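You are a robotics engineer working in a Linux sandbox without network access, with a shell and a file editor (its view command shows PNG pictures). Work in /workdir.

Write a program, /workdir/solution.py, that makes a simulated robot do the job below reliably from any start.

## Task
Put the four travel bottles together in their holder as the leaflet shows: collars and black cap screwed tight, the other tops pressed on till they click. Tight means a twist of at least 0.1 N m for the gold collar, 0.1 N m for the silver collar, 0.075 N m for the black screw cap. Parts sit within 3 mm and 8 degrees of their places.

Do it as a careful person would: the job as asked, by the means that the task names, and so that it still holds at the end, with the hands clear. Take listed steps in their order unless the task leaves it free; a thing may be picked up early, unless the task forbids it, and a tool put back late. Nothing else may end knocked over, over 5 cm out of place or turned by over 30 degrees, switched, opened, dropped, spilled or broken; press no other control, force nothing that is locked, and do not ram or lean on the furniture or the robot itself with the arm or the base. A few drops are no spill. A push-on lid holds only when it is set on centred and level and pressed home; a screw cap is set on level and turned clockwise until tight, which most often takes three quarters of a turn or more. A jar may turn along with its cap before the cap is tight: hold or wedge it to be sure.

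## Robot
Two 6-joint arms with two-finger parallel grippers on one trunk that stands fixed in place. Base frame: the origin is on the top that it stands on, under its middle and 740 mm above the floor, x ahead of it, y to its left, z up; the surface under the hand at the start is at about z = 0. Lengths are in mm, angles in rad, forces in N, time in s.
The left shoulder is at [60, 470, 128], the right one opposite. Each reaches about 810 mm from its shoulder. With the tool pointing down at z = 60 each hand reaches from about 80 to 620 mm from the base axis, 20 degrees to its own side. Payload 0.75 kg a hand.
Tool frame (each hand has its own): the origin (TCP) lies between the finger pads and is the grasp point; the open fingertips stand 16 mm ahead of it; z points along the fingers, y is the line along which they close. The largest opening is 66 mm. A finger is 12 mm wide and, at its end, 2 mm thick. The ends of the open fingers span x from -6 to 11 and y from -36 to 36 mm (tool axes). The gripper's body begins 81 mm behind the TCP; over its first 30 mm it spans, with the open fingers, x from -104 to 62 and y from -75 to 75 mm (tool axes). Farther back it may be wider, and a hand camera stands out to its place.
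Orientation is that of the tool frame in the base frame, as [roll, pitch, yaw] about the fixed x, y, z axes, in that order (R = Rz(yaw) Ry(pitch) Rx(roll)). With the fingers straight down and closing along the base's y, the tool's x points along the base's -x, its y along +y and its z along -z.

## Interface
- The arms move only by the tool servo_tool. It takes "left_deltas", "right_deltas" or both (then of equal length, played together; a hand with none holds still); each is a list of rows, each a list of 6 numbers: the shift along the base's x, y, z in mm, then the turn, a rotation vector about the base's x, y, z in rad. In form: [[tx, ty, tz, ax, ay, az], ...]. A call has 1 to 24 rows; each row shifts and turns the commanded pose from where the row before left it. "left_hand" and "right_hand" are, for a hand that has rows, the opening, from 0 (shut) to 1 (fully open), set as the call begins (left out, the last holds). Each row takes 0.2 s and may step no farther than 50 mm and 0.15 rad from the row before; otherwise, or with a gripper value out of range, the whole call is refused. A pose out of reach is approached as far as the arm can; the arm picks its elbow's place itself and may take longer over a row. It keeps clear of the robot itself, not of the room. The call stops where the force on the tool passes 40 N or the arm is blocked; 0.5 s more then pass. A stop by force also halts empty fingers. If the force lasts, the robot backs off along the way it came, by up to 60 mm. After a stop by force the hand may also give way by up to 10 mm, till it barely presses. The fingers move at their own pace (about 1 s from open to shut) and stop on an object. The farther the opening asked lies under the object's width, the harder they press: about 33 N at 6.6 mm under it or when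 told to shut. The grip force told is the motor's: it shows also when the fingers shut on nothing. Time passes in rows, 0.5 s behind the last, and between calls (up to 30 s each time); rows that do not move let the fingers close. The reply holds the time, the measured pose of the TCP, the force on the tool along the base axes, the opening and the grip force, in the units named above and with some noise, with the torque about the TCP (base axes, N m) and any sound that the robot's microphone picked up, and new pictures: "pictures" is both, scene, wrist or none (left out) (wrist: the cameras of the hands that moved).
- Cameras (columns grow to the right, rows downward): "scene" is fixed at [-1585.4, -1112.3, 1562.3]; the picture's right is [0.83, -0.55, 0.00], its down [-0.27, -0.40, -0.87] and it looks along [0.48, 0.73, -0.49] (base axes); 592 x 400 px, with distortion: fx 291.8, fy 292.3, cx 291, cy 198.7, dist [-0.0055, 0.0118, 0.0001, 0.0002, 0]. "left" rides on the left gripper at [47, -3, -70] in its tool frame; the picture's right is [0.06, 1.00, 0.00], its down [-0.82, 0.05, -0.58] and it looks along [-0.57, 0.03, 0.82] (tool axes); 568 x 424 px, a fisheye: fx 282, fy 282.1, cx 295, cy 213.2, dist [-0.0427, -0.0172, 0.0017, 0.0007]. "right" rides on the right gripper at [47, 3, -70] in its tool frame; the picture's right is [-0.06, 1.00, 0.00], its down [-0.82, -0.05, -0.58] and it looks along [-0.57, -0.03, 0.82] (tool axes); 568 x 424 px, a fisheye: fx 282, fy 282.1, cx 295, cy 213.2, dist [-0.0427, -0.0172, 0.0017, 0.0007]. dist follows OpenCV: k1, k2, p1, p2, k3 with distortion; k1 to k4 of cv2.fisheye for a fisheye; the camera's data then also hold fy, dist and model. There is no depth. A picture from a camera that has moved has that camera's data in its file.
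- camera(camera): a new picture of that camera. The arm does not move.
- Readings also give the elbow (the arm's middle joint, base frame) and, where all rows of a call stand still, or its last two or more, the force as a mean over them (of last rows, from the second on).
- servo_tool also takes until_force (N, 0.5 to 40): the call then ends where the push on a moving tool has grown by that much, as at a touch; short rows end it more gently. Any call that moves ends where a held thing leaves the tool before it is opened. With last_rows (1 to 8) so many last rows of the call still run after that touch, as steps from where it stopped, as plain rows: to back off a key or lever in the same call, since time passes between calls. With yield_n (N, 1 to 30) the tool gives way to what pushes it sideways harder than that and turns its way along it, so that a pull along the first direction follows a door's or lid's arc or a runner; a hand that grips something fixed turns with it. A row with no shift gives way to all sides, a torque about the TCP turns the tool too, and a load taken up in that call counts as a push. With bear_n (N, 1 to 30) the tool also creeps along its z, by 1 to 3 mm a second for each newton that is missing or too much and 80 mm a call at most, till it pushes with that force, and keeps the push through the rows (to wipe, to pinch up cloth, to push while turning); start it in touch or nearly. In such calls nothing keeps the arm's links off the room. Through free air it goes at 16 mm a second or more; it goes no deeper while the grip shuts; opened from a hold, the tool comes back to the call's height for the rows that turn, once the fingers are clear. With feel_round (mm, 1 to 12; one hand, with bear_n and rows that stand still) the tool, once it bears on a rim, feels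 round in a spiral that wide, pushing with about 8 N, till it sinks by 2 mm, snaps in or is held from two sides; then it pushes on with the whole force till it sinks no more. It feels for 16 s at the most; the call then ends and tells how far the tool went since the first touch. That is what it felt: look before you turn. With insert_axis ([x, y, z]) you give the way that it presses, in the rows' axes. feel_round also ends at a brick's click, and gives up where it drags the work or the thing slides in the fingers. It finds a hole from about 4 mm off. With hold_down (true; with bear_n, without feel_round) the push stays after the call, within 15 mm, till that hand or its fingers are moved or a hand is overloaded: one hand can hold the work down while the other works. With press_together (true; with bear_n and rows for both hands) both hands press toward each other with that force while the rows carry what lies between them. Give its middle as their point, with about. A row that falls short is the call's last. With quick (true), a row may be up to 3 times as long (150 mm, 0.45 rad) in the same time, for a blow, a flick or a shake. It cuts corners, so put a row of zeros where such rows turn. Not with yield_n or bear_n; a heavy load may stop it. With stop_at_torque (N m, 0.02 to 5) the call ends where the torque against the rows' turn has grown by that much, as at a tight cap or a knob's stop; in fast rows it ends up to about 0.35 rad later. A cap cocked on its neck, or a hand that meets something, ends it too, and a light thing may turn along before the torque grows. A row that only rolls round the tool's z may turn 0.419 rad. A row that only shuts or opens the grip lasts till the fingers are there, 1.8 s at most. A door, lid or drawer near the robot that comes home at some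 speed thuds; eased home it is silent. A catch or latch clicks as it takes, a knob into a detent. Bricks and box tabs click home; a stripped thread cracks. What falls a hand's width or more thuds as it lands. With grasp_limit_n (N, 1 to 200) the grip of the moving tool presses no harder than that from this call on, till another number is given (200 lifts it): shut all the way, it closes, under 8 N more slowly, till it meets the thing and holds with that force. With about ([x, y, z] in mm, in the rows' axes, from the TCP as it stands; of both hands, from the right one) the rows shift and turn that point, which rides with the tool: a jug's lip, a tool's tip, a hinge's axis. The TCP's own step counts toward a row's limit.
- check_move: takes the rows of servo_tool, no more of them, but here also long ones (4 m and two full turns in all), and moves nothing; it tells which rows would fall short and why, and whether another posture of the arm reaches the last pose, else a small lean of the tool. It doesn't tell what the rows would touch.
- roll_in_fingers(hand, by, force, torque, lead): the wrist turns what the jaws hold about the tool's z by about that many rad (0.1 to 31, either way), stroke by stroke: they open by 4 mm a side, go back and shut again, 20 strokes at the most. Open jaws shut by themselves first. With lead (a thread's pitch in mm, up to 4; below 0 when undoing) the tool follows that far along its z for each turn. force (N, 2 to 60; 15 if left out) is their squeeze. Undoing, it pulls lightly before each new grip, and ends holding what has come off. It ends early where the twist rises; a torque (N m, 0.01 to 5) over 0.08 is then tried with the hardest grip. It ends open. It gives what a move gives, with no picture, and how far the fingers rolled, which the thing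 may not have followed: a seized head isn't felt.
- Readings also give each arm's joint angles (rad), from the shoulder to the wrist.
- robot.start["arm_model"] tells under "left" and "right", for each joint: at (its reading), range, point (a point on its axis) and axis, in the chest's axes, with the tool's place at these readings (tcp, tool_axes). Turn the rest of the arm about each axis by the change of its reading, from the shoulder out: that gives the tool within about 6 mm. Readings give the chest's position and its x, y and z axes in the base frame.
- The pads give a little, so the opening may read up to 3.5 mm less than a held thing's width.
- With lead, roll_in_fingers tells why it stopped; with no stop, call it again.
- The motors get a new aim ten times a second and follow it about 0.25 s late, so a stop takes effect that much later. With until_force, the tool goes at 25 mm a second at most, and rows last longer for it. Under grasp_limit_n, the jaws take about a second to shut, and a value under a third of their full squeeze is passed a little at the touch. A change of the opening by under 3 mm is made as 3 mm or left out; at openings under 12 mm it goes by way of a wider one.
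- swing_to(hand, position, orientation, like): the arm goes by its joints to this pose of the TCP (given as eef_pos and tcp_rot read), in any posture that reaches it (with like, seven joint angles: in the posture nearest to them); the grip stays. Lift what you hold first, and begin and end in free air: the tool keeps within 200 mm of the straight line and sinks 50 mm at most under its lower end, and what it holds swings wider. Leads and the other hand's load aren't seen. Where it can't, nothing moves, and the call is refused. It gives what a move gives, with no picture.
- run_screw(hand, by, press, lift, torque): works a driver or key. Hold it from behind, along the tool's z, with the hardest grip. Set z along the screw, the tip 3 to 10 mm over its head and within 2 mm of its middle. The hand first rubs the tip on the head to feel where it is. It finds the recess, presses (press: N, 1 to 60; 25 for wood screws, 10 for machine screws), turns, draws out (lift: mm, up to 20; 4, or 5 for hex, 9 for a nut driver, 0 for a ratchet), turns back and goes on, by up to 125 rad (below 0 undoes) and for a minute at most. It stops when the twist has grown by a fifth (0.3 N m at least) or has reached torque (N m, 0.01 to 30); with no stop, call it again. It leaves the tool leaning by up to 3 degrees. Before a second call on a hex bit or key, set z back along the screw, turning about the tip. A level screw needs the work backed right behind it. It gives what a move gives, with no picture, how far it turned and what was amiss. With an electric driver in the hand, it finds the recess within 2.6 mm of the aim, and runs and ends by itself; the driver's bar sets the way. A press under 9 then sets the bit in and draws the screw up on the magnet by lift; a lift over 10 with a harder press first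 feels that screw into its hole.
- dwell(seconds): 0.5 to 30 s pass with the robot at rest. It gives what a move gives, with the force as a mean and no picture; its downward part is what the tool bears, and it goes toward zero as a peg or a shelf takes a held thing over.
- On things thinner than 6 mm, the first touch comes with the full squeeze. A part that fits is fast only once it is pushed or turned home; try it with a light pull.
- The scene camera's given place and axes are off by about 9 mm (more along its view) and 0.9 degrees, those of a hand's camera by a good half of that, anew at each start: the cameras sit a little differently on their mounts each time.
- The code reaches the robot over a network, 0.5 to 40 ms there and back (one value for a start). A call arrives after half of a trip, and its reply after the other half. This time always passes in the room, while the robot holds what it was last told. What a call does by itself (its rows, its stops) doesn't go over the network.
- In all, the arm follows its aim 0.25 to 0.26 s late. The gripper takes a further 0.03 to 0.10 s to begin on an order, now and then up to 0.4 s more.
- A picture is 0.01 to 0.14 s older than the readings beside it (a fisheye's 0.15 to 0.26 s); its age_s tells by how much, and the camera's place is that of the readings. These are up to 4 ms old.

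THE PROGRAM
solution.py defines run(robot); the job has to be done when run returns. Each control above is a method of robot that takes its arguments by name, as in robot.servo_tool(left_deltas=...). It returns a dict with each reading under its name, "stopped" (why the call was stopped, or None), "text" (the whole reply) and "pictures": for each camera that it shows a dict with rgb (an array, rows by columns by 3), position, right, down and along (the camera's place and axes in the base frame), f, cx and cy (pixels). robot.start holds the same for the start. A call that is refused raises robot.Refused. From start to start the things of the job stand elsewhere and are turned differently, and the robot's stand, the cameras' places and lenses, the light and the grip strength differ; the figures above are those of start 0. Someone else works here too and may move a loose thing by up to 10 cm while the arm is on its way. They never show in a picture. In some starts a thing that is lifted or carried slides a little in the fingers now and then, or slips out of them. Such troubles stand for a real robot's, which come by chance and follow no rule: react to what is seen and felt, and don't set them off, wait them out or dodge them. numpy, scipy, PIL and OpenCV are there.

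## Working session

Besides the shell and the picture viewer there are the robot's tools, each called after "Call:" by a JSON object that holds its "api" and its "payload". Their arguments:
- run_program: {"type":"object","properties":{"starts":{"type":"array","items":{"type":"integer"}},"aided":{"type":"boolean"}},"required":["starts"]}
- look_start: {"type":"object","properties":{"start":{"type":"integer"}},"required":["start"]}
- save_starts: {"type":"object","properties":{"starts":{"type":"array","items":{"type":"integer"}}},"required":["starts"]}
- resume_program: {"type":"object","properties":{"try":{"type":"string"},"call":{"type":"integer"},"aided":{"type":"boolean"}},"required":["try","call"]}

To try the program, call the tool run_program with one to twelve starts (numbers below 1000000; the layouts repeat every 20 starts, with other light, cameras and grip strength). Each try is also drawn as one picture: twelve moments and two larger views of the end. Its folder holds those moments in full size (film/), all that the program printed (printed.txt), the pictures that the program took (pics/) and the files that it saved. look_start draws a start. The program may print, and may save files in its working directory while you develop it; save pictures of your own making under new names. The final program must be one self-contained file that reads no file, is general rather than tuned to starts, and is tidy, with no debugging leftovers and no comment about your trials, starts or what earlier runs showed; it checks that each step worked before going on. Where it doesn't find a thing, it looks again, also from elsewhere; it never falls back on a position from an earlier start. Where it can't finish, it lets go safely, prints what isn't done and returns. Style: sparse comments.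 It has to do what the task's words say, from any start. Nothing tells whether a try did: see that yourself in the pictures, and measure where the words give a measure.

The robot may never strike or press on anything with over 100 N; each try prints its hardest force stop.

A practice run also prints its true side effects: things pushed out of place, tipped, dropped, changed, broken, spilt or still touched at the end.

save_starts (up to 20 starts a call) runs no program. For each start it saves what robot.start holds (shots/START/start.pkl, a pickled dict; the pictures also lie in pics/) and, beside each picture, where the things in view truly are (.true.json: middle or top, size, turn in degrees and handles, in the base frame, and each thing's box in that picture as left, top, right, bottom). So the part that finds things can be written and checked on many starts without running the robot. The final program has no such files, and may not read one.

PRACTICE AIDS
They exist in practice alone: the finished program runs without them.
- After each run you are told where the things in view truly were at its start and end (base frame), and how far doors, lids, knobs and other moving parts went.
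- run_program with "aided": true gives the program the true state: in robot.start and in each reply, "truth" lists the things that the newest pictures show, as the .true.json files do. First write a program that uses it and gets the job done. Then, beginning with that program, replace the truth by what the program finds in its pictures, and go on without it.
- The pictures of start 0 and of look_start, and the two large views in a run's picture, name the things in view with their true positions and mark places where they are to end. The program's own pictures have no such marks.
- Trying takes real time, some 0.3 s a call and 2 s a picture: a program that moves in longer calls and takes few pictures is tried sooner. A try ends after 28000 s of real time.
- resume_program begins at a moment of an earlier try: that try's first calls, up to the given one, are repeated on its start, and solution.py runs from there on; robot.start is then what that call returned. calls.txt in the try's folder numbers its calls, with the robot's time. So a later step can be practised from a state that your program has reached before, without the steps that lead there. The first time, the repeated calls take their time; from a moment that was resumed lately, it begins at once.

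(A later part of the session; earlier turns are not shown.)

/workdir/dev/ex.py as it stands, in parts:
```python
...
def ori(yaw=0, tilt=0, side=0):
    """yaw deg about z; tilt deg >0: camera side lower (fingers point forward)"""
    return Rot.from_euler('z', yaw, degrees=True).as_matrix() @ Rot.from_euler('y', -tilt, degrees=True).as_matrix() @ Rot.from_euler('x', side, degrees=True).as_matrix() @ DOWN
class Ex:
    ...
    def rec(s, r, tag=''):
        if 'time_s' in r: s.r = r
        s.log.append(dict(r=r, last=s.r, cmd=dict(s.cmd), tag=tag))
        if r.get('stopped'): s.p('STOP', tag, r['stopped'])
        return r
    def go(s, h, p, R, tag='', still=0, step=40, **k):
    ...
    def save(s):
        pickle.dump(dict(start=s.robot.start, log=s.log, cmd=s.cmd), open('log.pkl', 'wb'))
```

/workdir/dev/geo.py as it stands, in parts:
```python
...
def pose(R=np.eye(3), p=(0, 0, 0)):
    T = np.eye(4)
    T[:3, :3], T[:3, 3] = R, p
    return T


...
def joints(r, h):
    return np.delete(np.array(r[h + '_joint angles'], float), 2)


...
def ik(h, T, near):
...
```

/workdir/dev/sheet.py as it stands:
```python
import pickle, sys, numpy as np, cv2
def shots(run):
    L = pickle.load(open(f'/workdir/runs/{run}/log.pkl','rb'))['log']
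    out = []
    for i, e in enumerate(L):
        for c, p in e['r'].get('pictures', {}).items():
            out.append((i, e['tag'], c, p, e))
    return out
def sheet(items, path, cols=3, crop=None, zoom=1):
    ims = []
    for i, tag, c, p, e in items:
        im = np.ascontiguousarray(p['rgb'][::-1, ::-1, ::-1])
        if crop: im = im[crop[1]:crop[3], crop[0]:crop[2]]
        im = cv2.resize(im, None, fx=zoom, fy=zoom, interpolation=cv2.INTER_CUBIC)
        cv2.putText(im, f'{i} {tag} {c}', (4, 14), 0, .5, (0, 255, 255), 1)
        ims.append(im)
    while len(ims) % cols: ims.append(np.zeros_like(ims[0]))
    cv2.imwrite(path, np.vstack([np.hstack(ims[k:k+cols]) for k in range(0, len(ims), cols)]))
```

```bash
cd /workdir; cat runs/005_start0/out.txt | sed 's/  */ /g; s/\. / /g; s/\.\]/]/g' | awk '{ if ($1 ~ /^j/) {sub(/cmd.*err/,"err")}; if ($1 ~ /dwell|zero|back|far/) {sub(/cmd.*err/,"err")}; print}'
```

```text
base 3.5 cmd [0 0 0 0 0 0] err [ 0.3 12.2 -8.3 0.7 2.2 -8.3] tau [ -1 -11 -2 0 5 1]
dwell 4.5 err [ 0 8 -7.5 0.8 2.7 -8.6] tau [ 0 -8 3 1 7 1]
dwell 5.5 err [ 0 8 -7.5 0.8 2.7 -8.6] tau [-2 -9 2 -0 7 1]
dwell 6.5 err [ 0 8 -7.5 0.8 2.7 -8.6] tau [-2 -7 4 0 8 1]
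zero 7.2 err [ 0 8 -7.5 0.8 2.7 -8.6] tau [-2 -7 5 -0 8 1]
zero 7.9 err [ 0 8 -7.5 0.8 2.7 -8.6] tau [-3 -7 4 -1 8 1]
zero 8.6 err [ 0 8 -7.5 0.8 2.7 -8.6] tau [-2 -9 3 0 7 1]
j0 9.5 err [ 4.1 7.5 -7.8 -2.3 7.6 0.9] tau [ -2 -12 -16 0 -6 0]
j0 10.4 err [ 3.3 7.3 -9.7 -2.2 8.4 1.1] tau [ -0 -12 -15 -0 -5 -1]
j0 11.3 err [ 2.6 7.9 -12.6 -0 10.1 0.2] tau [ -4 -14 -21 -1 -9 0]
j0 12.2 err [ 3.6 8 -15.8 -1.4 11.7 1.3] tau [ -0 -12 -24 0 -12 -1]
j0 13.2 err [ 3.6 8 -15.8 -1.4 11.7 1.3] tau [ -2 -11 -21 -1 -11 -1]
j0 14.1 err [ -1.4 8 -15.8 -1.4 11.7 1.3] tau [ 1 -7 -14 1 -7 -0]
j0 15.0 err [ -6.7 8.8 -17 0.1 10.8 0.8] tau [ 2 2 14 1 9 -1]
j0 15.9 err [ -6.5 8.4 -16.1 0.1 10.2 2 ] tau [-0 -6 -2 0 1 1]
j0 16.8 err [ -2.5 9 -16.8 -6.2 9.2 1.8] tau [ 4 -1 4 2 3 1]
j0 17.7 err [ -3.5 8.1 -15.7 -5.4 7 2.7] tau [ 4 0 11 2 8 -0]
j0 18.6 err [ -5 6.8 -13.6 -3.5 9.9 2 ] tau [ 2 -12 -12 1 -3 -0]
j0 19.5 err [ -5 6.8 -13.6 -3.5 9.9 2 ] tau [ 3 -6 -9 2 -3 0]
j0 20.4 err [ 4.7 6.8 -13.6 -2 8.6 1.5] tau [-6 -3 1 -2 2 -1]
j1 21.4 err [ 5.1 11.9 -15.7 -3.5 11.9 2.1] tau [ 2 -13 -19 1 -8 -1]
j1 22.3 err [ 5.3 14.7 -16.7 -3.2 10.8 2.2] tau [ 1 -8 1 0 4 -1]
j1 23.2 err [ 5.9 17.1 -17 -4.4 9.5 3 ] tau [ -3 -12 1 -1 6 -1]
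j1 24.1 err [ 5.2 15.5 -19 -4.6 11.4 2.3] tau [-0 1 14 0 10 -1]
j1 25.0 err [ 5.2 15.5 -19 -4.6 11.4 2.3] tau [-2 -3 12 -1 11 -1]
j1 25.9 err [ 3.4 11 -19.4 -2.9 7.2 0.4] tau [-3 -0 12 -1 10 -1]
j1 26.8 err [ 3.6 5.9 -19.2 -2.9 7.1 0.6] tau [-0 9 23 -0 13 -1]
j1 27.7 err [ 3.8 -1.7 -14.8 -0.9 7.5 2.5] tau [-4 4 -8 -2 -7 -1]
j1 28.6 err [ 4.2 -5.7 -17.4 -4.4 8.2 1.3] tau [-0 6 -6 -1 -8 0]
j1 29.6 err [ 3.6 -10.8 -16.8 -0.9 8.7 2.3] tau [ 0 11 -6 0 -9 -1]
j1 30.5 err [ 4.2 -15.1 -16.6 -2.2 6.3 3.1] tau [ -1 13 -4 -0 -10 -1]
j1 31.4 err [ 4.2 -15.1 -16.6 -2.2 6.3 3.1] tau [ -2 16 -3 -1 -11 -1]
j1 32.3 err [ 3.3 -4.9 -17.2 -4 12.3 0.3] tau [ -1 7 -9 -1 -12 -0]
j2 33.2 err [ 3.4 -3.3 -14.4 -2.5 11.5 0.3] tau [ -3 -5 -25 -1 -18 -1]
j2 34.1 err [ 3.2 -4.4 -17.9 -2.9 16.1 0.2] tau [ -1 -7 -35 -1 -23 -1]
j2 35.0 err [ 3 -4 -13.8 -2.1 14.6 1.9] tau [ -4 1 -21 -2 -18 -1]
j2 36.0 err [ 2.6 -4.7 -16 -0.8 13.3 1.4] tau [ -1 -3 -27 -1 -21 -1]
j2 36.9 err [ 2.6 -4.7 -16 -0.8 13.3 1.4] tau [ -3 -1 -28 -2 -22 -1]
j2 37.8 err [ 2.5 -4.5 -21.3 -0.6 9.2 1.4] tau [-3 11 6 -1 -2 -1]
j2 38.7 err [ 2.9 -3.9 -26.9 -3.7 13.2 2.1] tau [-5 18 9 -3 -2 -0]
j2 39.6 err [ 2.6 -5.9 -24.1 -2.9 5.4 1.7] tau [-2 19 19 -2 5 -0]
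j2 40.5 err [ 2.4 -3.7 -30.3 -0.5 13 0.1] tau [-3 12 -2 -1 -7 -1]
j2 41.4 err [ 2 -5.3 -23.3 -2.9 7.5 -0 ] tau [-2 15 19 -1 8 -0]
j2 42.3 err [ 1.7 -5.1 -19.8 0.9 7.5 1.1] tau [ 0 9 -3 0 -6 -1]
j2 43.2 err [ 1.1 -4 -21.5 2.2 9.6 0.4] tau [-4 10 2 -2 -3 -1]
j2 44.2 err [ 1.1 -4 -15.3 -2.5 8.1 -1 ] tau [ 0 2 -16 -0 -14 0]
j3 45.1 err [ 1.6 -4.6 -14.4 1.1 6.3 -0.4] tau [-7 6 0 -4 -4 -0]
j3 46.0 err [ 1.9 -4.9 -14.3 1.8 7.7 1.5] tau [ -4 3 -13 -2 -11 -1]
j3 46.9 err [ 1.8 -5.5 -14.3 2.9 11.8 1.9] tau [ -1 -4 -34 -2 -24 -1]
j3 47.8 err [ 1.5 -4.3 -15.6 0.9 8.7 0.4] tau [ -2 3 -13 -2 -11 -1]
j3 48.7 err [ 1.5 -4.3 -15.6 0.9 8.7 0.4] tau [ -2 2 -13 -1 -11 -0]
j3 49.6 err [ 1.5 -4.3 -15.3 -4.1 8.3 0.4] tau [ 1 3 -12 -0 -10 0]
j3 50.5 err [ 1.6 -4.5 -15.4 -7.7 8.6 0.3] tau [ -5 4 -16 -2 -14 -0]
j3 51.5 err [ 1.7 -4.2 -15.7 -1.9 9.9 1.1] tau [-1 6 -9 -0 -9 -0]
j3 52.4 err [ 1.7 -5 -14.4 -6.9 9.4 1.1] tau [ -1 -3 -30 0 -21 0]
j3 53.3 err [ 2.2 -4.2 -16 -1.2 11.5 1.3] tau [ -4 -6 -35 -1 -25 -1]
j3 54.2 err [ 2.2 -4.2 -16 -6.2 11.5 1.3] tau [ 1 -3 -29 1 -21 -1]
j3 55.1 err [ 2.2 -4.2 -16 -6.2 11.5 1.3] tau [ -1 -3 -29 0 -21 -0]
j3 56.0 err [ 1.8 -4.4 -19.1 -1.8 11.6 -0.4] tau [ -2 -4 -32 -1 -22 -0]
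j4 56.9 err [ 1.3 -5.2 -22.6 -1.6 18.1 -0.9] tau [ -0 1 -33 -0 -26 0]
j4 57.8 err [ 1.5 -4.9 -22.8 -1.1 13.2 -0.7] tau [ 1 12 -6 1 -11 -1]
j4 58.8 err [ 1.5 -4.9 -22.8 -1.1 18.2 -0.7] tau [ 1 5 -24 1 -22 -0]
j4 59.7 err [ 1.6 -6.2 -21.3 -5.4 12.1 1.1] tau [-2 12 -3 -1 -9 1]
j4 60.6 err [ 1.6 -6.2 -21.3 -5.4 12.1 1.1] tau [ -1 10 -5 -0 -10 1]
j4 61.5 err [ 1.3 -3.8 -24.3 -1.4 12.2 0.2] tau [-2 13 1 -1 -5 -0]
j4 62.4 err [ 1.3 -3.8 -24.3 -1.4 7.2 0.2] tau [ 2 18 20 2 6 -0]
j4 63.3 err [ 1.6 -4.3 -23.1 -3.7 4.9 0.7] tau [-0 18 22 1 9 -0]
j4 64.3 err [ 1.8 -4.9 -20 -3.9 12.2 0.9] tau [ 3 7 -17 2 -17 0]
j4 65.2 err [ 2 -4 -21.3 -1.8 8.5 0.8] tau [-2 9 -4 -0 -8 -0]
j4 66.2 err [ 1.7 -3.4 -22.7 -5 11.1 0.9] tau [ 3 6 -10 1 -10 1]
j4 67.1 err [ 1.7 -3.4 -22.7 -5 11.1 0.9] tau [ 1 6 -9 -0 -10 1]
j4 68.0 err [ 1.3 -5 -20.3 -2.8 6.2 0.3] tau [ 1 18 20 1 6 0]
j5 68.9 err [ 1.9 -4.8 -20.5 -4.3 7.6 6.1] tau [-3 4 -8 -0 -8 0]
j5 69.8 err [ 1.6 -4.1 -21.3 1 15 5.1] tau [ -1 -2 -24 -0 -17 -1]
j5 70.7 err [ 1.5 -5.2 -20.1 -3.3 13.4 6.5] tau [ 1 -5 -34 -1 -24 -1]
j5 71.6 err [ 1.6 -4.7 -21 -1.3 14.5 4.4] tau [ -1 1 -25 -0 -20 -1]
j5 72.5 err [ 1.6 -4.7 -21 -1.3 14.5 4.4] tau [ -2 0 -27 -1 -22 -1]
j5 73.4 err [ 1.6 -4.7 -21 -1.3 14.5 -0.6] tau [ -2 0 -26 -1 -21 -1]
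j5 74.3 err [ 2.2 -5.1 -20.4 0.2 13 -5.3] tau [ 1 5 -19 1 -18 1]
j5 75.3 err [ 2.2 -5.1 -20.4 0.2 13 -10.3] tau [ -5 2 -20 -1 -18 1]
j5 76.2 err [ 1.4 -4.6 -20.3 -3.2 13.1 -1.6] tau [ -0 0 -31 0 -24 1]
j5 77.1 err [ 1.3 -3.9 -21.4 -1.1 14.3 -7 ] tau [ -2 4 -10 0 -11 1]
j5 78.0 err [ 1.3 -3.9 -21.4 -1.1 14.3 -12 ] tau [-1 3 -8 1 -9 1]
j5 78.9 err [ 1.3 -3.9 -21.4 -1.1 14.3 -12 ] tau [-2 7 -6 0 -9 1]
j5 79.8 err [ 1.3 -3.9 -21.4 -1.1 14.3 -2 ] tau [ 1 8 -4 1 -8 1]
far 80.7 err [ 1.5 14.4 -10.3 0.8 11.8 2.9] tau [ -4 -10 -8 -3 -2 -1]
back 81.7 err [ -0.8 -4.9 -35.8 -5.1 8.8 -6.3] tau [-1 22 11 1 -2 1]
zero 82.4 err [ -0.5 -3.3 -35.4 -3.9 11.2 -6.2] tau [ 1 20 5 2 -5 1]
dwell 83.9 err [ -0.5 -3.3 -35.4 -3.9 11.2 -6.2] tau [-0 20 5 1 -6 1]
far 84.8 err [ -1.3 -10.2 -31.1 -4.5 9.2 -4.9] tau [ 0 20 14 2 2 1]
back 85.7 err [ 2.5 20.3 -16.5 1.3 13.7 6 ] tau [ -3 -16 -10 -3 -0 -2]
zero 86.4 err [ 2.3 20.5 -18.5 0 14 5.9] tau [ -0 -17 -13 -2 -2 -1]
dwell 87.9 err [ 2.3 20.5 -18.5 0 14 5.9] tau [ -1 -15 -13 -2 -3 -2]
far 88.8 err [ 0.8 15.6 -9.5 5.7 12 1.6] tau [ -4 -13 -8 -2 -0 -1]
back 89.7 err [ -2.1 -14.8 -18.5 -2.2 0.2 -6 ] tau [ 3 25 14 2 -0 1]
zero 90.4 err [ -2.2 -15.1 -17.1 -1.6 -0.2 -7.2] tau [ 2 22 11 2 -2 1]
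dwell 91.9 err [ -2.2 -15.1 -17.1 -1.6 -0.2 -7.2] tau [ 2 23 12 2 -1 1]
far 92.8 err [ -1.5 -13 -22.2 -5.4 3.7 -4.7] tau [ 2 24 14 3 -0 1]
back 93.8 err [ 2.2 17.4 -12 2.9 10.8 3.5] tau [ -5 -14 -13 -4 -4 -1]
zero 94.5 err [ 2.7 17.5 -13.2 1.5 10.3 4.1] tau [ -2 -11 -6 -2 -0 -1]
dwell 96.0 err [ 2.7 17.5 -13.2 1.5 10.3 4.1] tau [ -2 -10 -4 -2 1 -1]
far 96.9 err [ 5.4 -10.6 -7.2 -10.4 8.6 2 ] tau [ -3 -1 -35 -1 -28 1]
back 97.8 err [ -3 18 -32.6 1.4 10.8 7.3] tau [-1 8 33 -2 22 -1]
zero 98.5 err [ -3.4 17.5 -31.9 1.4 10.5 6.9] tau [ 1 8 33 -1 23 -1]
dwell 100.0 err [ -3.4 17.5 -31.9 1.4 10.5 6.9] tau [ 1 10 34 -1 23 -1]
far 100.9 err [ -5.7 13.1 -26.3 5.4 7.6 4.2] tau [ 4 4 30 -0 23 -1]
back 102.0 err [ 3.5 -11.3 -9.5 -3.4 11.7 -6.5] tau [ -3 1 -27 0 -23 2]
zero 102.8 err [ 2.4 -11 -10.4 -2.4 7.4 -5.7] tau [ -3 3 -20 -0 -19 1]
dwell 104.2 err [ 2.4 -11 -10.4 -2.4 7.4 -5.7] tau [ 0 6 -18 1 -19 1]
far 105.2 err [ 2.7 -9.2 -10.9 -7.5 11.5 -6.2] tau [ 2 -4 -36 1 -27 1]
back 106.1 err [ -2 14.2 -27.1 2.2 8.4 9.3] tau [ 2 6 35 -1 25 -1]
zero 106.8 err [ -2.4 12.9 -25.1 2.1 7.7 8.9] tau [ 2 9 36 -0 24 -2]
dwell 108.3 err [ -2.4 12.9 -25.1 2.1 7.7 8.9] tau [ 3 10 36 0 25 -1]
far 109.2 err [ -4.8 15.8 -31.7 4 11.7 3.6] tau [ 2 12 37 -2 24 -1]
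back 110.1 err [ 4.5 -8.6 -17.2 -3.5 19.5 -2.5] tau [ -1 -5 -36 1 -27 2]
zero 110.8 err [ 3.4 -8.2 -17.4 -0.5 16.7 -3.9] tau [ -3 -0 -30 0 -25 1]
dwell 112.3 err [ 3.4 -8.2 -17.4 -0.5 16.7 -3.9] tau [ -3 2 -27 0 -23 1]
```

```bash
cd /workdir; cat > solution.py <<'EOF'
import sys; sys.path.insert(0, '/workdir/dev')
from ex import *
import geo
np.set_printoptions(precision=1,suppress=True,linewidth=200)
def run(robot):
    e = Ex(robot); h = 'right'
    def show(r, tag):
        p, R = pose(r, h); c = e.cmd[h]
        e.p(tag, p-c[0], np.round(Rot.from_matrix(R@c[1].T).as_rotvec()*1e3), np.round((geo.joints(r, h)-q0)/.001534), r.get(h+'_mean force', r[h+'_ft_force']))
    try:
        e.go('left', [260, 330, 280], ori(-30))
        p = np.array([280., -60, 150]); R = ori(20)
        q0 = geo.ik(h, geo.pose(R, p), 0)
        show(e.go(h, p, R, still=2), 'base')
        for k in range(8): show(e.go(h, p+[0, 0, .01*(k % 2)], R, still=2), 'tiny')
        for k in range(10): show(e.go(h, p+[0, 0, .5*(k % 2)], R, still=2), 'z.5')
        for k in range(10): show(e.go(h, p, ori(20+k % 2*2), still=2), 'roll')
        for k in range(12):
            rows = [[0, 0, 15, 0, 0, 0]]*2+[[0, 0, -10, 0, 0, 0]]*3+[[0]*6]*2
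            show(e.rec(robot.servo_tool(right_deltas=rows)), 'updown')
        for k in range(10):
            rows = [[0, 0, 2*(-1)**i, 0, 0, 0] for i in range(16)]+[[0]*6]*2
            show(e.rec(robot.servo_tool(right_deltas=rows)), 'many')
        for k in range(8):
            e.go(h, p+[0, 0, 30], R); show(e.go(h, p, R, step=10, still=2), 'two')
    finally:
        e.save()
EOF
```

```text
(no output)
```

Call:
{"api": "run_program", "payload": {"starts": [0], "aided": true}}

```text
start 0: the program ran to its end; ended at 117 s after 68 calls; force stops 0; side effects: none; picture: runs/006_start0/film.png
truly, at the start (base frame, mm): spray bottle middle [425.0, -16.0, 37.0], turned 166.0 degrees; dropper bottle middle [235.0, 13.0, 34.0], turned 124.0 degrees; roller bottle middle [357.0, -87.0, 37.0], turned -92.0 degrees; dabber bottle middle [369.0, 64.0, 27.0], turned -19.0 degrees; spray pump middle [350.0, -303.0, 51.0], turned -90.0 degrees; pipette middle [350.0, -348.0, 49.0], turned -90.0 degrees; gold collar middle [553.0, -352.0, 7.0], turned 139.0 degrees; spray head middle [127.0, -56.0, 7.0], turned -122.0 degrees; blue cap middle [403.0, -427.0, 17.0], turned 68.0 degrees; silver collar middle [383.0, 147.0, 7.0], turned -143.0 degrees; red bulb middle [427.0, -186.0, 9.0], turned -10.0 degrees; roller ball middle [455.0, -284.0, 7.0], turned -92.0 degrees; black screw cap middle [347.0, -191.0, 11.0], turned -135.0 degrees; glass stopper middle [350.0, -438.0, 64.0], turned -90.0 degrees; bottle leaflet middle [599.0, -80.0, 133.0], turned -90.0 degrees
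truly, at the end (base frame, mm): spray bottle middle [425.0, -16.0, 37.0], turned 166.0 degrees; dropper bottle middle [235.0, 13.0, 34.0], turned 124.0 degrees; roller bottle middle [357.0, -87.0, 37.0], turned -92.0 degrees; dabber bottle middle [369.0, 64.0, 27.0], turned -19.0 degrees; spray pump middle [350.0, -303.0, 51.0], turned -90.0 degrees; pipette middle [350.0, -348.0, 49.0], turned -90.0 degrees; gold collar middle [553.0, -352.0, 7.0], turned 139.0 degrees; spray head middle [127.0, -56.0, 7.0], turned -122.0 degrees; blue cap middle [403.0, -427.0, 17.0], turned 68.0 degrees; silver collar middle [383.0, 147.0, 7.0], turned -143.0 degrees; red bulb middle [427.0, -186.0, 9.0], turned -10.0 degrees; roller ball middle [455.0, -284.0, 7.0], turned -92.0 degrees; black screw cap middle [347.0, -191.0, 11.0], turned -135.0 degrees; bottle leaflet middle [599.0, -80.0, 133.0], turned -90.0 degrees
```

```bash
cd /workdir; cat runs/006_start0/out.txt | sed 's/  */ /g; s/\. / /g; s/\.\]/]/g'
```

```text
base [-0.4 -0.8 2.5] [ 9 -4 -10] [ 0 -6 4 0 -4 6] [0.22, -0.16, 2.7]
tiny [-0.4 -0.8 2.5] [ 9 -4 -10] [ 0 -6 4 0 -4 6] [0.25, -0.21, 3.31]
tiny [-0.4 -0.8 2.5] [ 9 -4 -10] [ 0 -6 4 0 -4 6] [0.04, -0.11, 3.39]
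tiny [-0.4 -0.8 2.5] [ 9 -4 -10] [ 0 -6 4 0 -4 6] [-0.22, -0.35, 3.03]
tiny [-0.4 -0.8 2.5] [ 9 -4 -10] [ 0 -6 4 0 -4 6] [-0.11, -0.34, 3.13]
tiny [-0.4 -0.8 2.5] [ 9 -4 -10] [ 0 -6 4 0 -4 6] [0.17, -0.22, 3.13]
tiny [-0.4 -0.8 2.5] [ 9 -4 -10] [ 0 -6 4 0 -4 6] [-0.12, -0.15, 3.33]
tiny [-0.4 -0.8 2.5] [ 9 -4 -10] [ 0 -6 4 0 -4 6] [-0.18, 0.03, 3.06]
tiny [-0.4 -0.8 2.5] [ 9 -4 -10] [ 0 -6 4 0 -4 6] [-0.37, -0.27, 3.16]
z.5 [-0.4 -0.8 2.5] [ 9 -4 -10] [ 0 -6 4 0 -4 6] [-0.11, -0.39, 3.19]
z.5 [-0.4 -0.8 2 ] [ 9 -4 -10] [ 0 -6 4 0 -4 6] [-0.58, -0.85, 2.11]
z.5 [-0.4 -0.8 2.5] [ 9 -4 -10] [ 0 -6 4 0 -4 6] [-0.36, -1.06, 1.99]
z.5 [-0.4 -0.8 2 ] [ 9 -4 -10] [ 0 -6 4 0 -4 6] [-0.44, -0.85, 2.0]
z.5 [-0.4 -0.8 2.5] [ 9 -4 -10] [ 0 -6 4 0 -4 6] [-0.46, -0.93, 2.24]
z.5 [-0.4 -0.8 2 ] [ 9 -4 -10] [ 0 -6 4 0 -4 6] [-0.73, -1.11, 2.09]
z.5 [-0.4 -0.8 2.5] [ 9 -4 -10] [ 0 -6 4 0 -4 6] [-0.39, -0.94, 2.35]
z.5 [-0.6 -1.2 1.1] [ 5 -3 -8] [ 0 -6 6 0 -4 5] [0.9, 2.67, 3.65]
z.5 [-0.6 -1.2 1.6] [ 5 -3 -8] [ 0 -6 6 0 -4 5] [1.77, 2.89, 3.51]
z.5 [-0.6 -1.2 1.1] [ 5 -3 -8] [ 0 -6 6 0 -4 5] [1.26, 3.3, 3.11]
roll [-0.6 -1.2 1.6] [ 5 -3 -8] [ 0 -6 6 0 -4 5] [1.33, 2.97, 3.2]
roll [-1 -0.8 1.2] [ 8 -3 -5] [ 0 -6 7 2 -6 -19] [0.87, 2.5, 2.27]
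roll [-0.8 -0.9 1.2] [ 7 -3 8] [ 0 -6 7 1 -6 -5] [1.57, 2.2, 2.26]
roll [-0.8 -0.9 1.1] [ 6 -3 -9] [ 0 -6 7 1 -6 -17] [0.85, 1.4, 1.6]
roll [-0.6 -0.9 0.8] [ 7 -5 2] [ 0 -6 9 0 -7 -2] [1.95, 2.67, 3.05]
roll [-2.2 -1.5 0.2] [ 4 4 -0] [ 0 -5 7 3 -4 -24] [-2.58, -3.6, 0.16]
roll [-2.1 -1.6 0.2] [5 4 6] [ 0 -5 7 3 -4 -4] [-1.67, -3.44, 0.27]
roll [-2 -1.6 0.2] [ 5 2 -3] [ 0 -5 7 2 -4 -22] [-1.82, -3.23, -0.19]
roll [-1.8 -1.7 0.2] [3 1 6] [ 0 -5 7 2 -4 -4] [-1.63, -3.6, 0.18]
roll [-1.7 -2 -0.2] [ 1 2 -8] [ 0 -5 7 2 -2 -17] [-5.09, -8.5, -1.78]
updown [-1 -0.9 0.9] [ 6 0 -5] [ 0 -5 5 1 -4 -20] [1.8, 3.71, 2.78]
updown [-0.8 -0.9 1.6] [ 6 -1 -5] [ 0 -5 4 1 -2 -20] [0.91, 1.87, 2.97]
updown [-1 -0.8 1 ] [ 6 -1 -5] [ 0 -5 5 1 -4 -20] [1.39, 3.26, 3.34]
updown [-1.3 -1.5 0.3] [ 3 1 -3] [ 0 -5 6 1 -4 -22] [1.52, 4.1, 3.01]
updown [-0.9 -0.8 1.1] [ 6 -1 -3] [ 0 -5 5 1 -4 -22] [1.3, 3.21, 3.5]
updown [-0.8 -0.7 1.2] [ 6 -1 -3] [ 0 -5 5 1 -4 -22] [1.17, 2.83, 3.23]
updown [-0.9 -0.5 2.2] [ 7 -3 -1] [ 0 -5 3 1 -2 -22] [0.93, 1.87, 3.35]
updown [-0.8 -0.3 2.5] [ 8 -2 -2] [ 0 -5 1 1 -2 -22] [0.73, 1.88, 3.84]
updown [-1.4 -1.9 -0.3] [ 1 1 -1] [ 0 -5 9 1 -4 -22] [2.99, 4.64, 2.92]
updown [-0.9 -1 1 ] [ 6 -1 -3] [ 0 -5 5 1 -4 -22] [1.73, 3.37, 3.21]
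updown [-0.6 -0.6 2.7] [ 6 -1 -2] [ 0 -5 1 1 -1 -22] [0.99, 2.44, 2.99]
updown [-0.5 0.2 3.8] [ 9 -3 -1] [ 0 -5 -1 1 -1 -22] [0.44, 1.69, 3.68]
many [-1.1 -1 0.3] [ 4 -1 -1] [ 0 -5 6 1 -4 -22] [1.56, 2.74, 2.88]
many [-1.3 -1.4 0.3] [ 1 1 -1] [ 0 -5 6 1 -2 -22] [-0.44, -1.11, 1.31]
many [-1.3 -1.4 0.3] [ 1 1 -1] [ 0 -5 6 1 -2 -22] [-0.63, -0.87, 1.39]
many [-1.2 -1.1 0.2] [ 4 -1 -1] [ 0 -5 7 1 -4 -22] [2.15, 3.89, 3.11]
many [-1.3 -1.4 -0.3] [ 4 -1 -1] [ 0 -5 7 1 -4 -22] [1.56, 3.32, 2.63]
many [-1.5 -1.8 -0.3] [ 1 1 -1] [ 0 -5 7 1 -4 -22] [-1.74, -3.16, 0.59]
many [-1.4 -1.5 -0.3] [ 3 1 -1] [ 0 -5 7 1 -4 -22] [0.68, 1.3, 1.87]
many [-1.6 -1.9 -0.3] [ 1 2 -1] [ 0 -5 7 1 -2 -22] [0.52, 1.49, 2.07]
many [-1.5 -1.8 -0.3] [ 1 2 -1] [ 0 -5 7 1 -2 -22] [-0.13, -0.51, 0.81]
many [-1.6 -2 -0.3] [-1 2 -1] [ 0 -5 7 1 -2 -22] [-2.26, -3.91, 0.19]
two [-1.2 -0.7 1.2] [8 1 4] [ 0 -5 5 2 -4 -3] [1.62, 3.36, 3.33]
two [-1.1 -0.6 0.8] [ 7 -1 4] [ 0 -5 5 2 -4 -3] [1.74, 2.71, 3.22]
two [-1.2 -0.4 2 ] [ 7 -1 4] [ 0 -5 3 2 -2 -3] [1.77, 2.47, 3.13]
two [-1 -0.6 1.6] [ 8 -0 4] [ 0 -5 4 2 -4 -3] [1.87, 2.74, 3.11]
two [-1.2 -0.7 1.3] [ 5 -0 4] [ 0 -5 5 2 -4 -3] [1.53, 3.85, 3.11]
two [-1.3 -0.9 0.9] [6 0 4] [ 0 -5 5 2 -4 -3] [2.18, 3.58, 2.96]
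two [-1.2 -0.8 1.3] [6 0 4] [ 0 -5 5 2 -4 -3] [1.43, 3.42, 2.95]
two [-1.4 -1.5 0.2] [3 1 4] [ 0 -5 7 2 -4 -3] [2.35, 4.79, 2.86]
```

```bash
mkdir -p /workdir/src; cd /workdir/src; cat > a_geo.py <<'EOF'
import math

import cv2
import numpy as np
from scipy.spatial.transform import Rotation

# ---------------------------------------------------------------- geometry and arm kinematics

HANDS = ('left', 'right')
SIDE = {'left': -1., 'right': 1.}
OTHER = {'left': 'right', 'right': 'left'}
UP = np.array([0., 0., 1.])
DEG = math.pi / 180
UPPER_ARM, FOREARM, WRIST = (60., 300.), 300., 199.7
JOINT_MIN = np.array([-1.2, -1.1, .2, -2.3, .15, -2.95])
JOINT_MAX = np.array([2.6, 1.17, 2.95, 2.3, 2.13, 2.95])
STROKE = 66.


def rot(w):
    return cv2.Rodrigues(np.asarray(w, float))[0]


def rotvec(R):
    return Rotation.from_matrix(R).as_rotvec()


def norm(v):
    return np.sqrt((np.asarray(v) ** 2).sum(-1))


def unit(v):
    return np.asarray(v, float) / np.maximum(norm(v), 1e-12)[..., None]


def cross(a, b):
    a, b = np.asarray(a), np.asarray(b)
    return a[..., [1, 2, 0]] * b[..., [2, 0, 1]] - a[..., [2, 0, 1]] * b[..., [1, 2, 0]]


def ramp(x, zero, one):
    return np.clip((x - zero) / (one - zero), 0, 1)


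def ry(a):
    c, s = math.cos(a), math.sin(a)
    return np.array([[c, 0, s], [0, 1., 0], [-s, 0, c]])


def rz(a):
    c, s = math.cos(a), math.sin(a)
    return np.array([[c, -s, 0], [s, c, 0], [0, 0, 1.]])


def pose(R=np.eye(3), p=(0, 0, 0)):
    T = np.eye(4)
    T[:3, :3], T[:3, 3] = R, p
    return T


def inv(T):
    return pose(T[:3, :3].T, -T[:3, :3].T @ T[:3, 3])


def apply(T, P):
    return np.asarray(P) @ T[:3, :3].T + T[:3, 3]


def shifted(T, d):
    return pose(T[:3, :3], T[:3, 3] + d)


def nudged(T, twist):
    return pose(rot(twist[3:6]) @ T[:3, :3], T[:3, 3] + twist[:3])


def twist_to(T, goal):
    return np.r_[goal[:3, 3] - T[:3, 3], rotvec(goal[:3, :3] @ T[:3, :3].T)]


def carry_over(lever):
    """Maps a twist about one point to the same twist about the point `lever` away."""
    A = np.eye(6)
    A[:3, 3:] = cross(np.eye(3), lever).T
    return A


def turn_onto(a, b):
    c = cross(a, b)
    return rot(unit(c) * math.atan2(norm(c), a @ b))


def tool_axes(heading, tilt):
    """Fingers down, leaning forward along `heading` by `tilt`; the camera is behind them."""
    return rz(heading) @ ry(math.pi - tilt)


def shoulder(h):
    return np.array([60., -470. * SIDE[h], 128.])


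def chain(h, q):
    """Tool pose, and a point and the axis of each joint."""
    s, base = SIDE[h], shoulder(h)
    R1 = rz(s * q[0])
    elbow = base + R1 @ ry(q[1]) @ np.array([UPPER_ARM[0], 0, UPPER_ARM[1]])
    R3 = R1 @ ry(q[1] + q[2])
    wrist = elbow + FOREARM * R3[:, 2]
    R4 = R3 @ rz(s * q[3])
    R = R4 @ ry(q[4]) @ rz(s * q[5])
    points = np.array([base, base, elbow, wrist, wrist, wrist])
    axes = np.array([s * UP, R1[:, 1], R1[:, 1], s * R3[:, 2], R4[:, 1], s * R[:, 2]])
    return pose(R, wrist + WRIST * R[:, 2]), points, axes


def fk(h, q):
    return chain(h, q)[0]


def jacobian(h, q):
    T, points, axes = chain(h, q)
    return np.r_[cross(axes, T[:3, 3] - points).T, axes.T]


def ik(h, T):
    s, a, b = SIDE[h], math.hypot(*UPPER_ARM), FOREARM
    x, y, z = T[:3, 3] - WRIST * T[:3, 2] - shoulder(h)
    d = math.sqrt(x * x + y * y + z * z)
    if not 60 < d < a + b:
        return None
    azimuth = math.atan2(y, x)
    upper = math.atan2(math.hypot(x, y), z) - math.acos((a * a + d * d - b * b) / (2 * a * d))
    fore = upper + math.pi - math.acos((a * a + b * b - d * d) / (2 * a * b))
    lift = upper - math.atan2(*UPPER_ARM)
    M = (rz(azimuth) @ ry(fore)).T @ T[:3, :3]
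    return np.array([s * azimuth, lift, fore - lift, s * math.atan2(M[1, 2], M[0, 2]),
                     math.acos(min(1, max(-1, M[2, 2]))), s * math.atan2(M[2, 1], -M[2, 0])])


def slack(q):
    """Distance to the nearest joint limit; negative where the posture is not allowed."""
    return -1. if q is None else min((q - JOINT_MIN).min(), (JOINT_MAX - q).min())


def gravity_load(h, q):
    T, points, axes = chain(h, q)
    masses = ((.8, .35 * points[1] + .65 * points[2], 2), (.35, .6 * points[2] + .4 * points[3], 3),
              (.4, .2 * points[2] + .8 * points[3], 4), (.7, points[3] + 85 * T[:3, 2] - 8 * T[:3, 0], 6))
    torque = np.zeros(6)
    for mass, centre, n in masses:
        arm = (centre - points[:n]) / 1000
        torque[:n] += 9.81 * mass * (axes[:n, 1] * arm[:, 0] - axes[:n, 0] * arm[:, 1])
    return torque


def tool_reading(reply, h):
    return pose(Rotation.from_euler('xyz', reply[h + '_tcp_rot']).as_matrix(), reply[h + '_eef_pos'])
EOF
cd /workdir/dev; python3 -c "
from sheet import *
S=shots('003_start0'); D={s[0]:s for s in S}
def crop(i,x,y,w,h,z):
    im=D[i][3]['rgb'][::-1,::-1,::-1][y:y+h,x:x+w]; return cv2.resize(np.ascontiguousarray(im),None,fx=z,fy=z,interpolation=cv2.INTER_CUBIC)
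a=np.hstack([crop(42,215,200,150,150,4),crop(60,190,230,110,150,4),crop(58,200,240,100,150,4),crop(56,30,270,110,150,4)])
b=np.hstack([crop(53,20,300,150,120,4)[:480],crop(58,10,245,100,120,4),crop(49,200,170,100,120,4),crop(79,0,0,120,120,4) if 0 else crop(52,310,130,120,120,4)])
cv2.imwrite('/tmp/a.png',np.vstack([a,b]))
"
```

```text
(no output)
```

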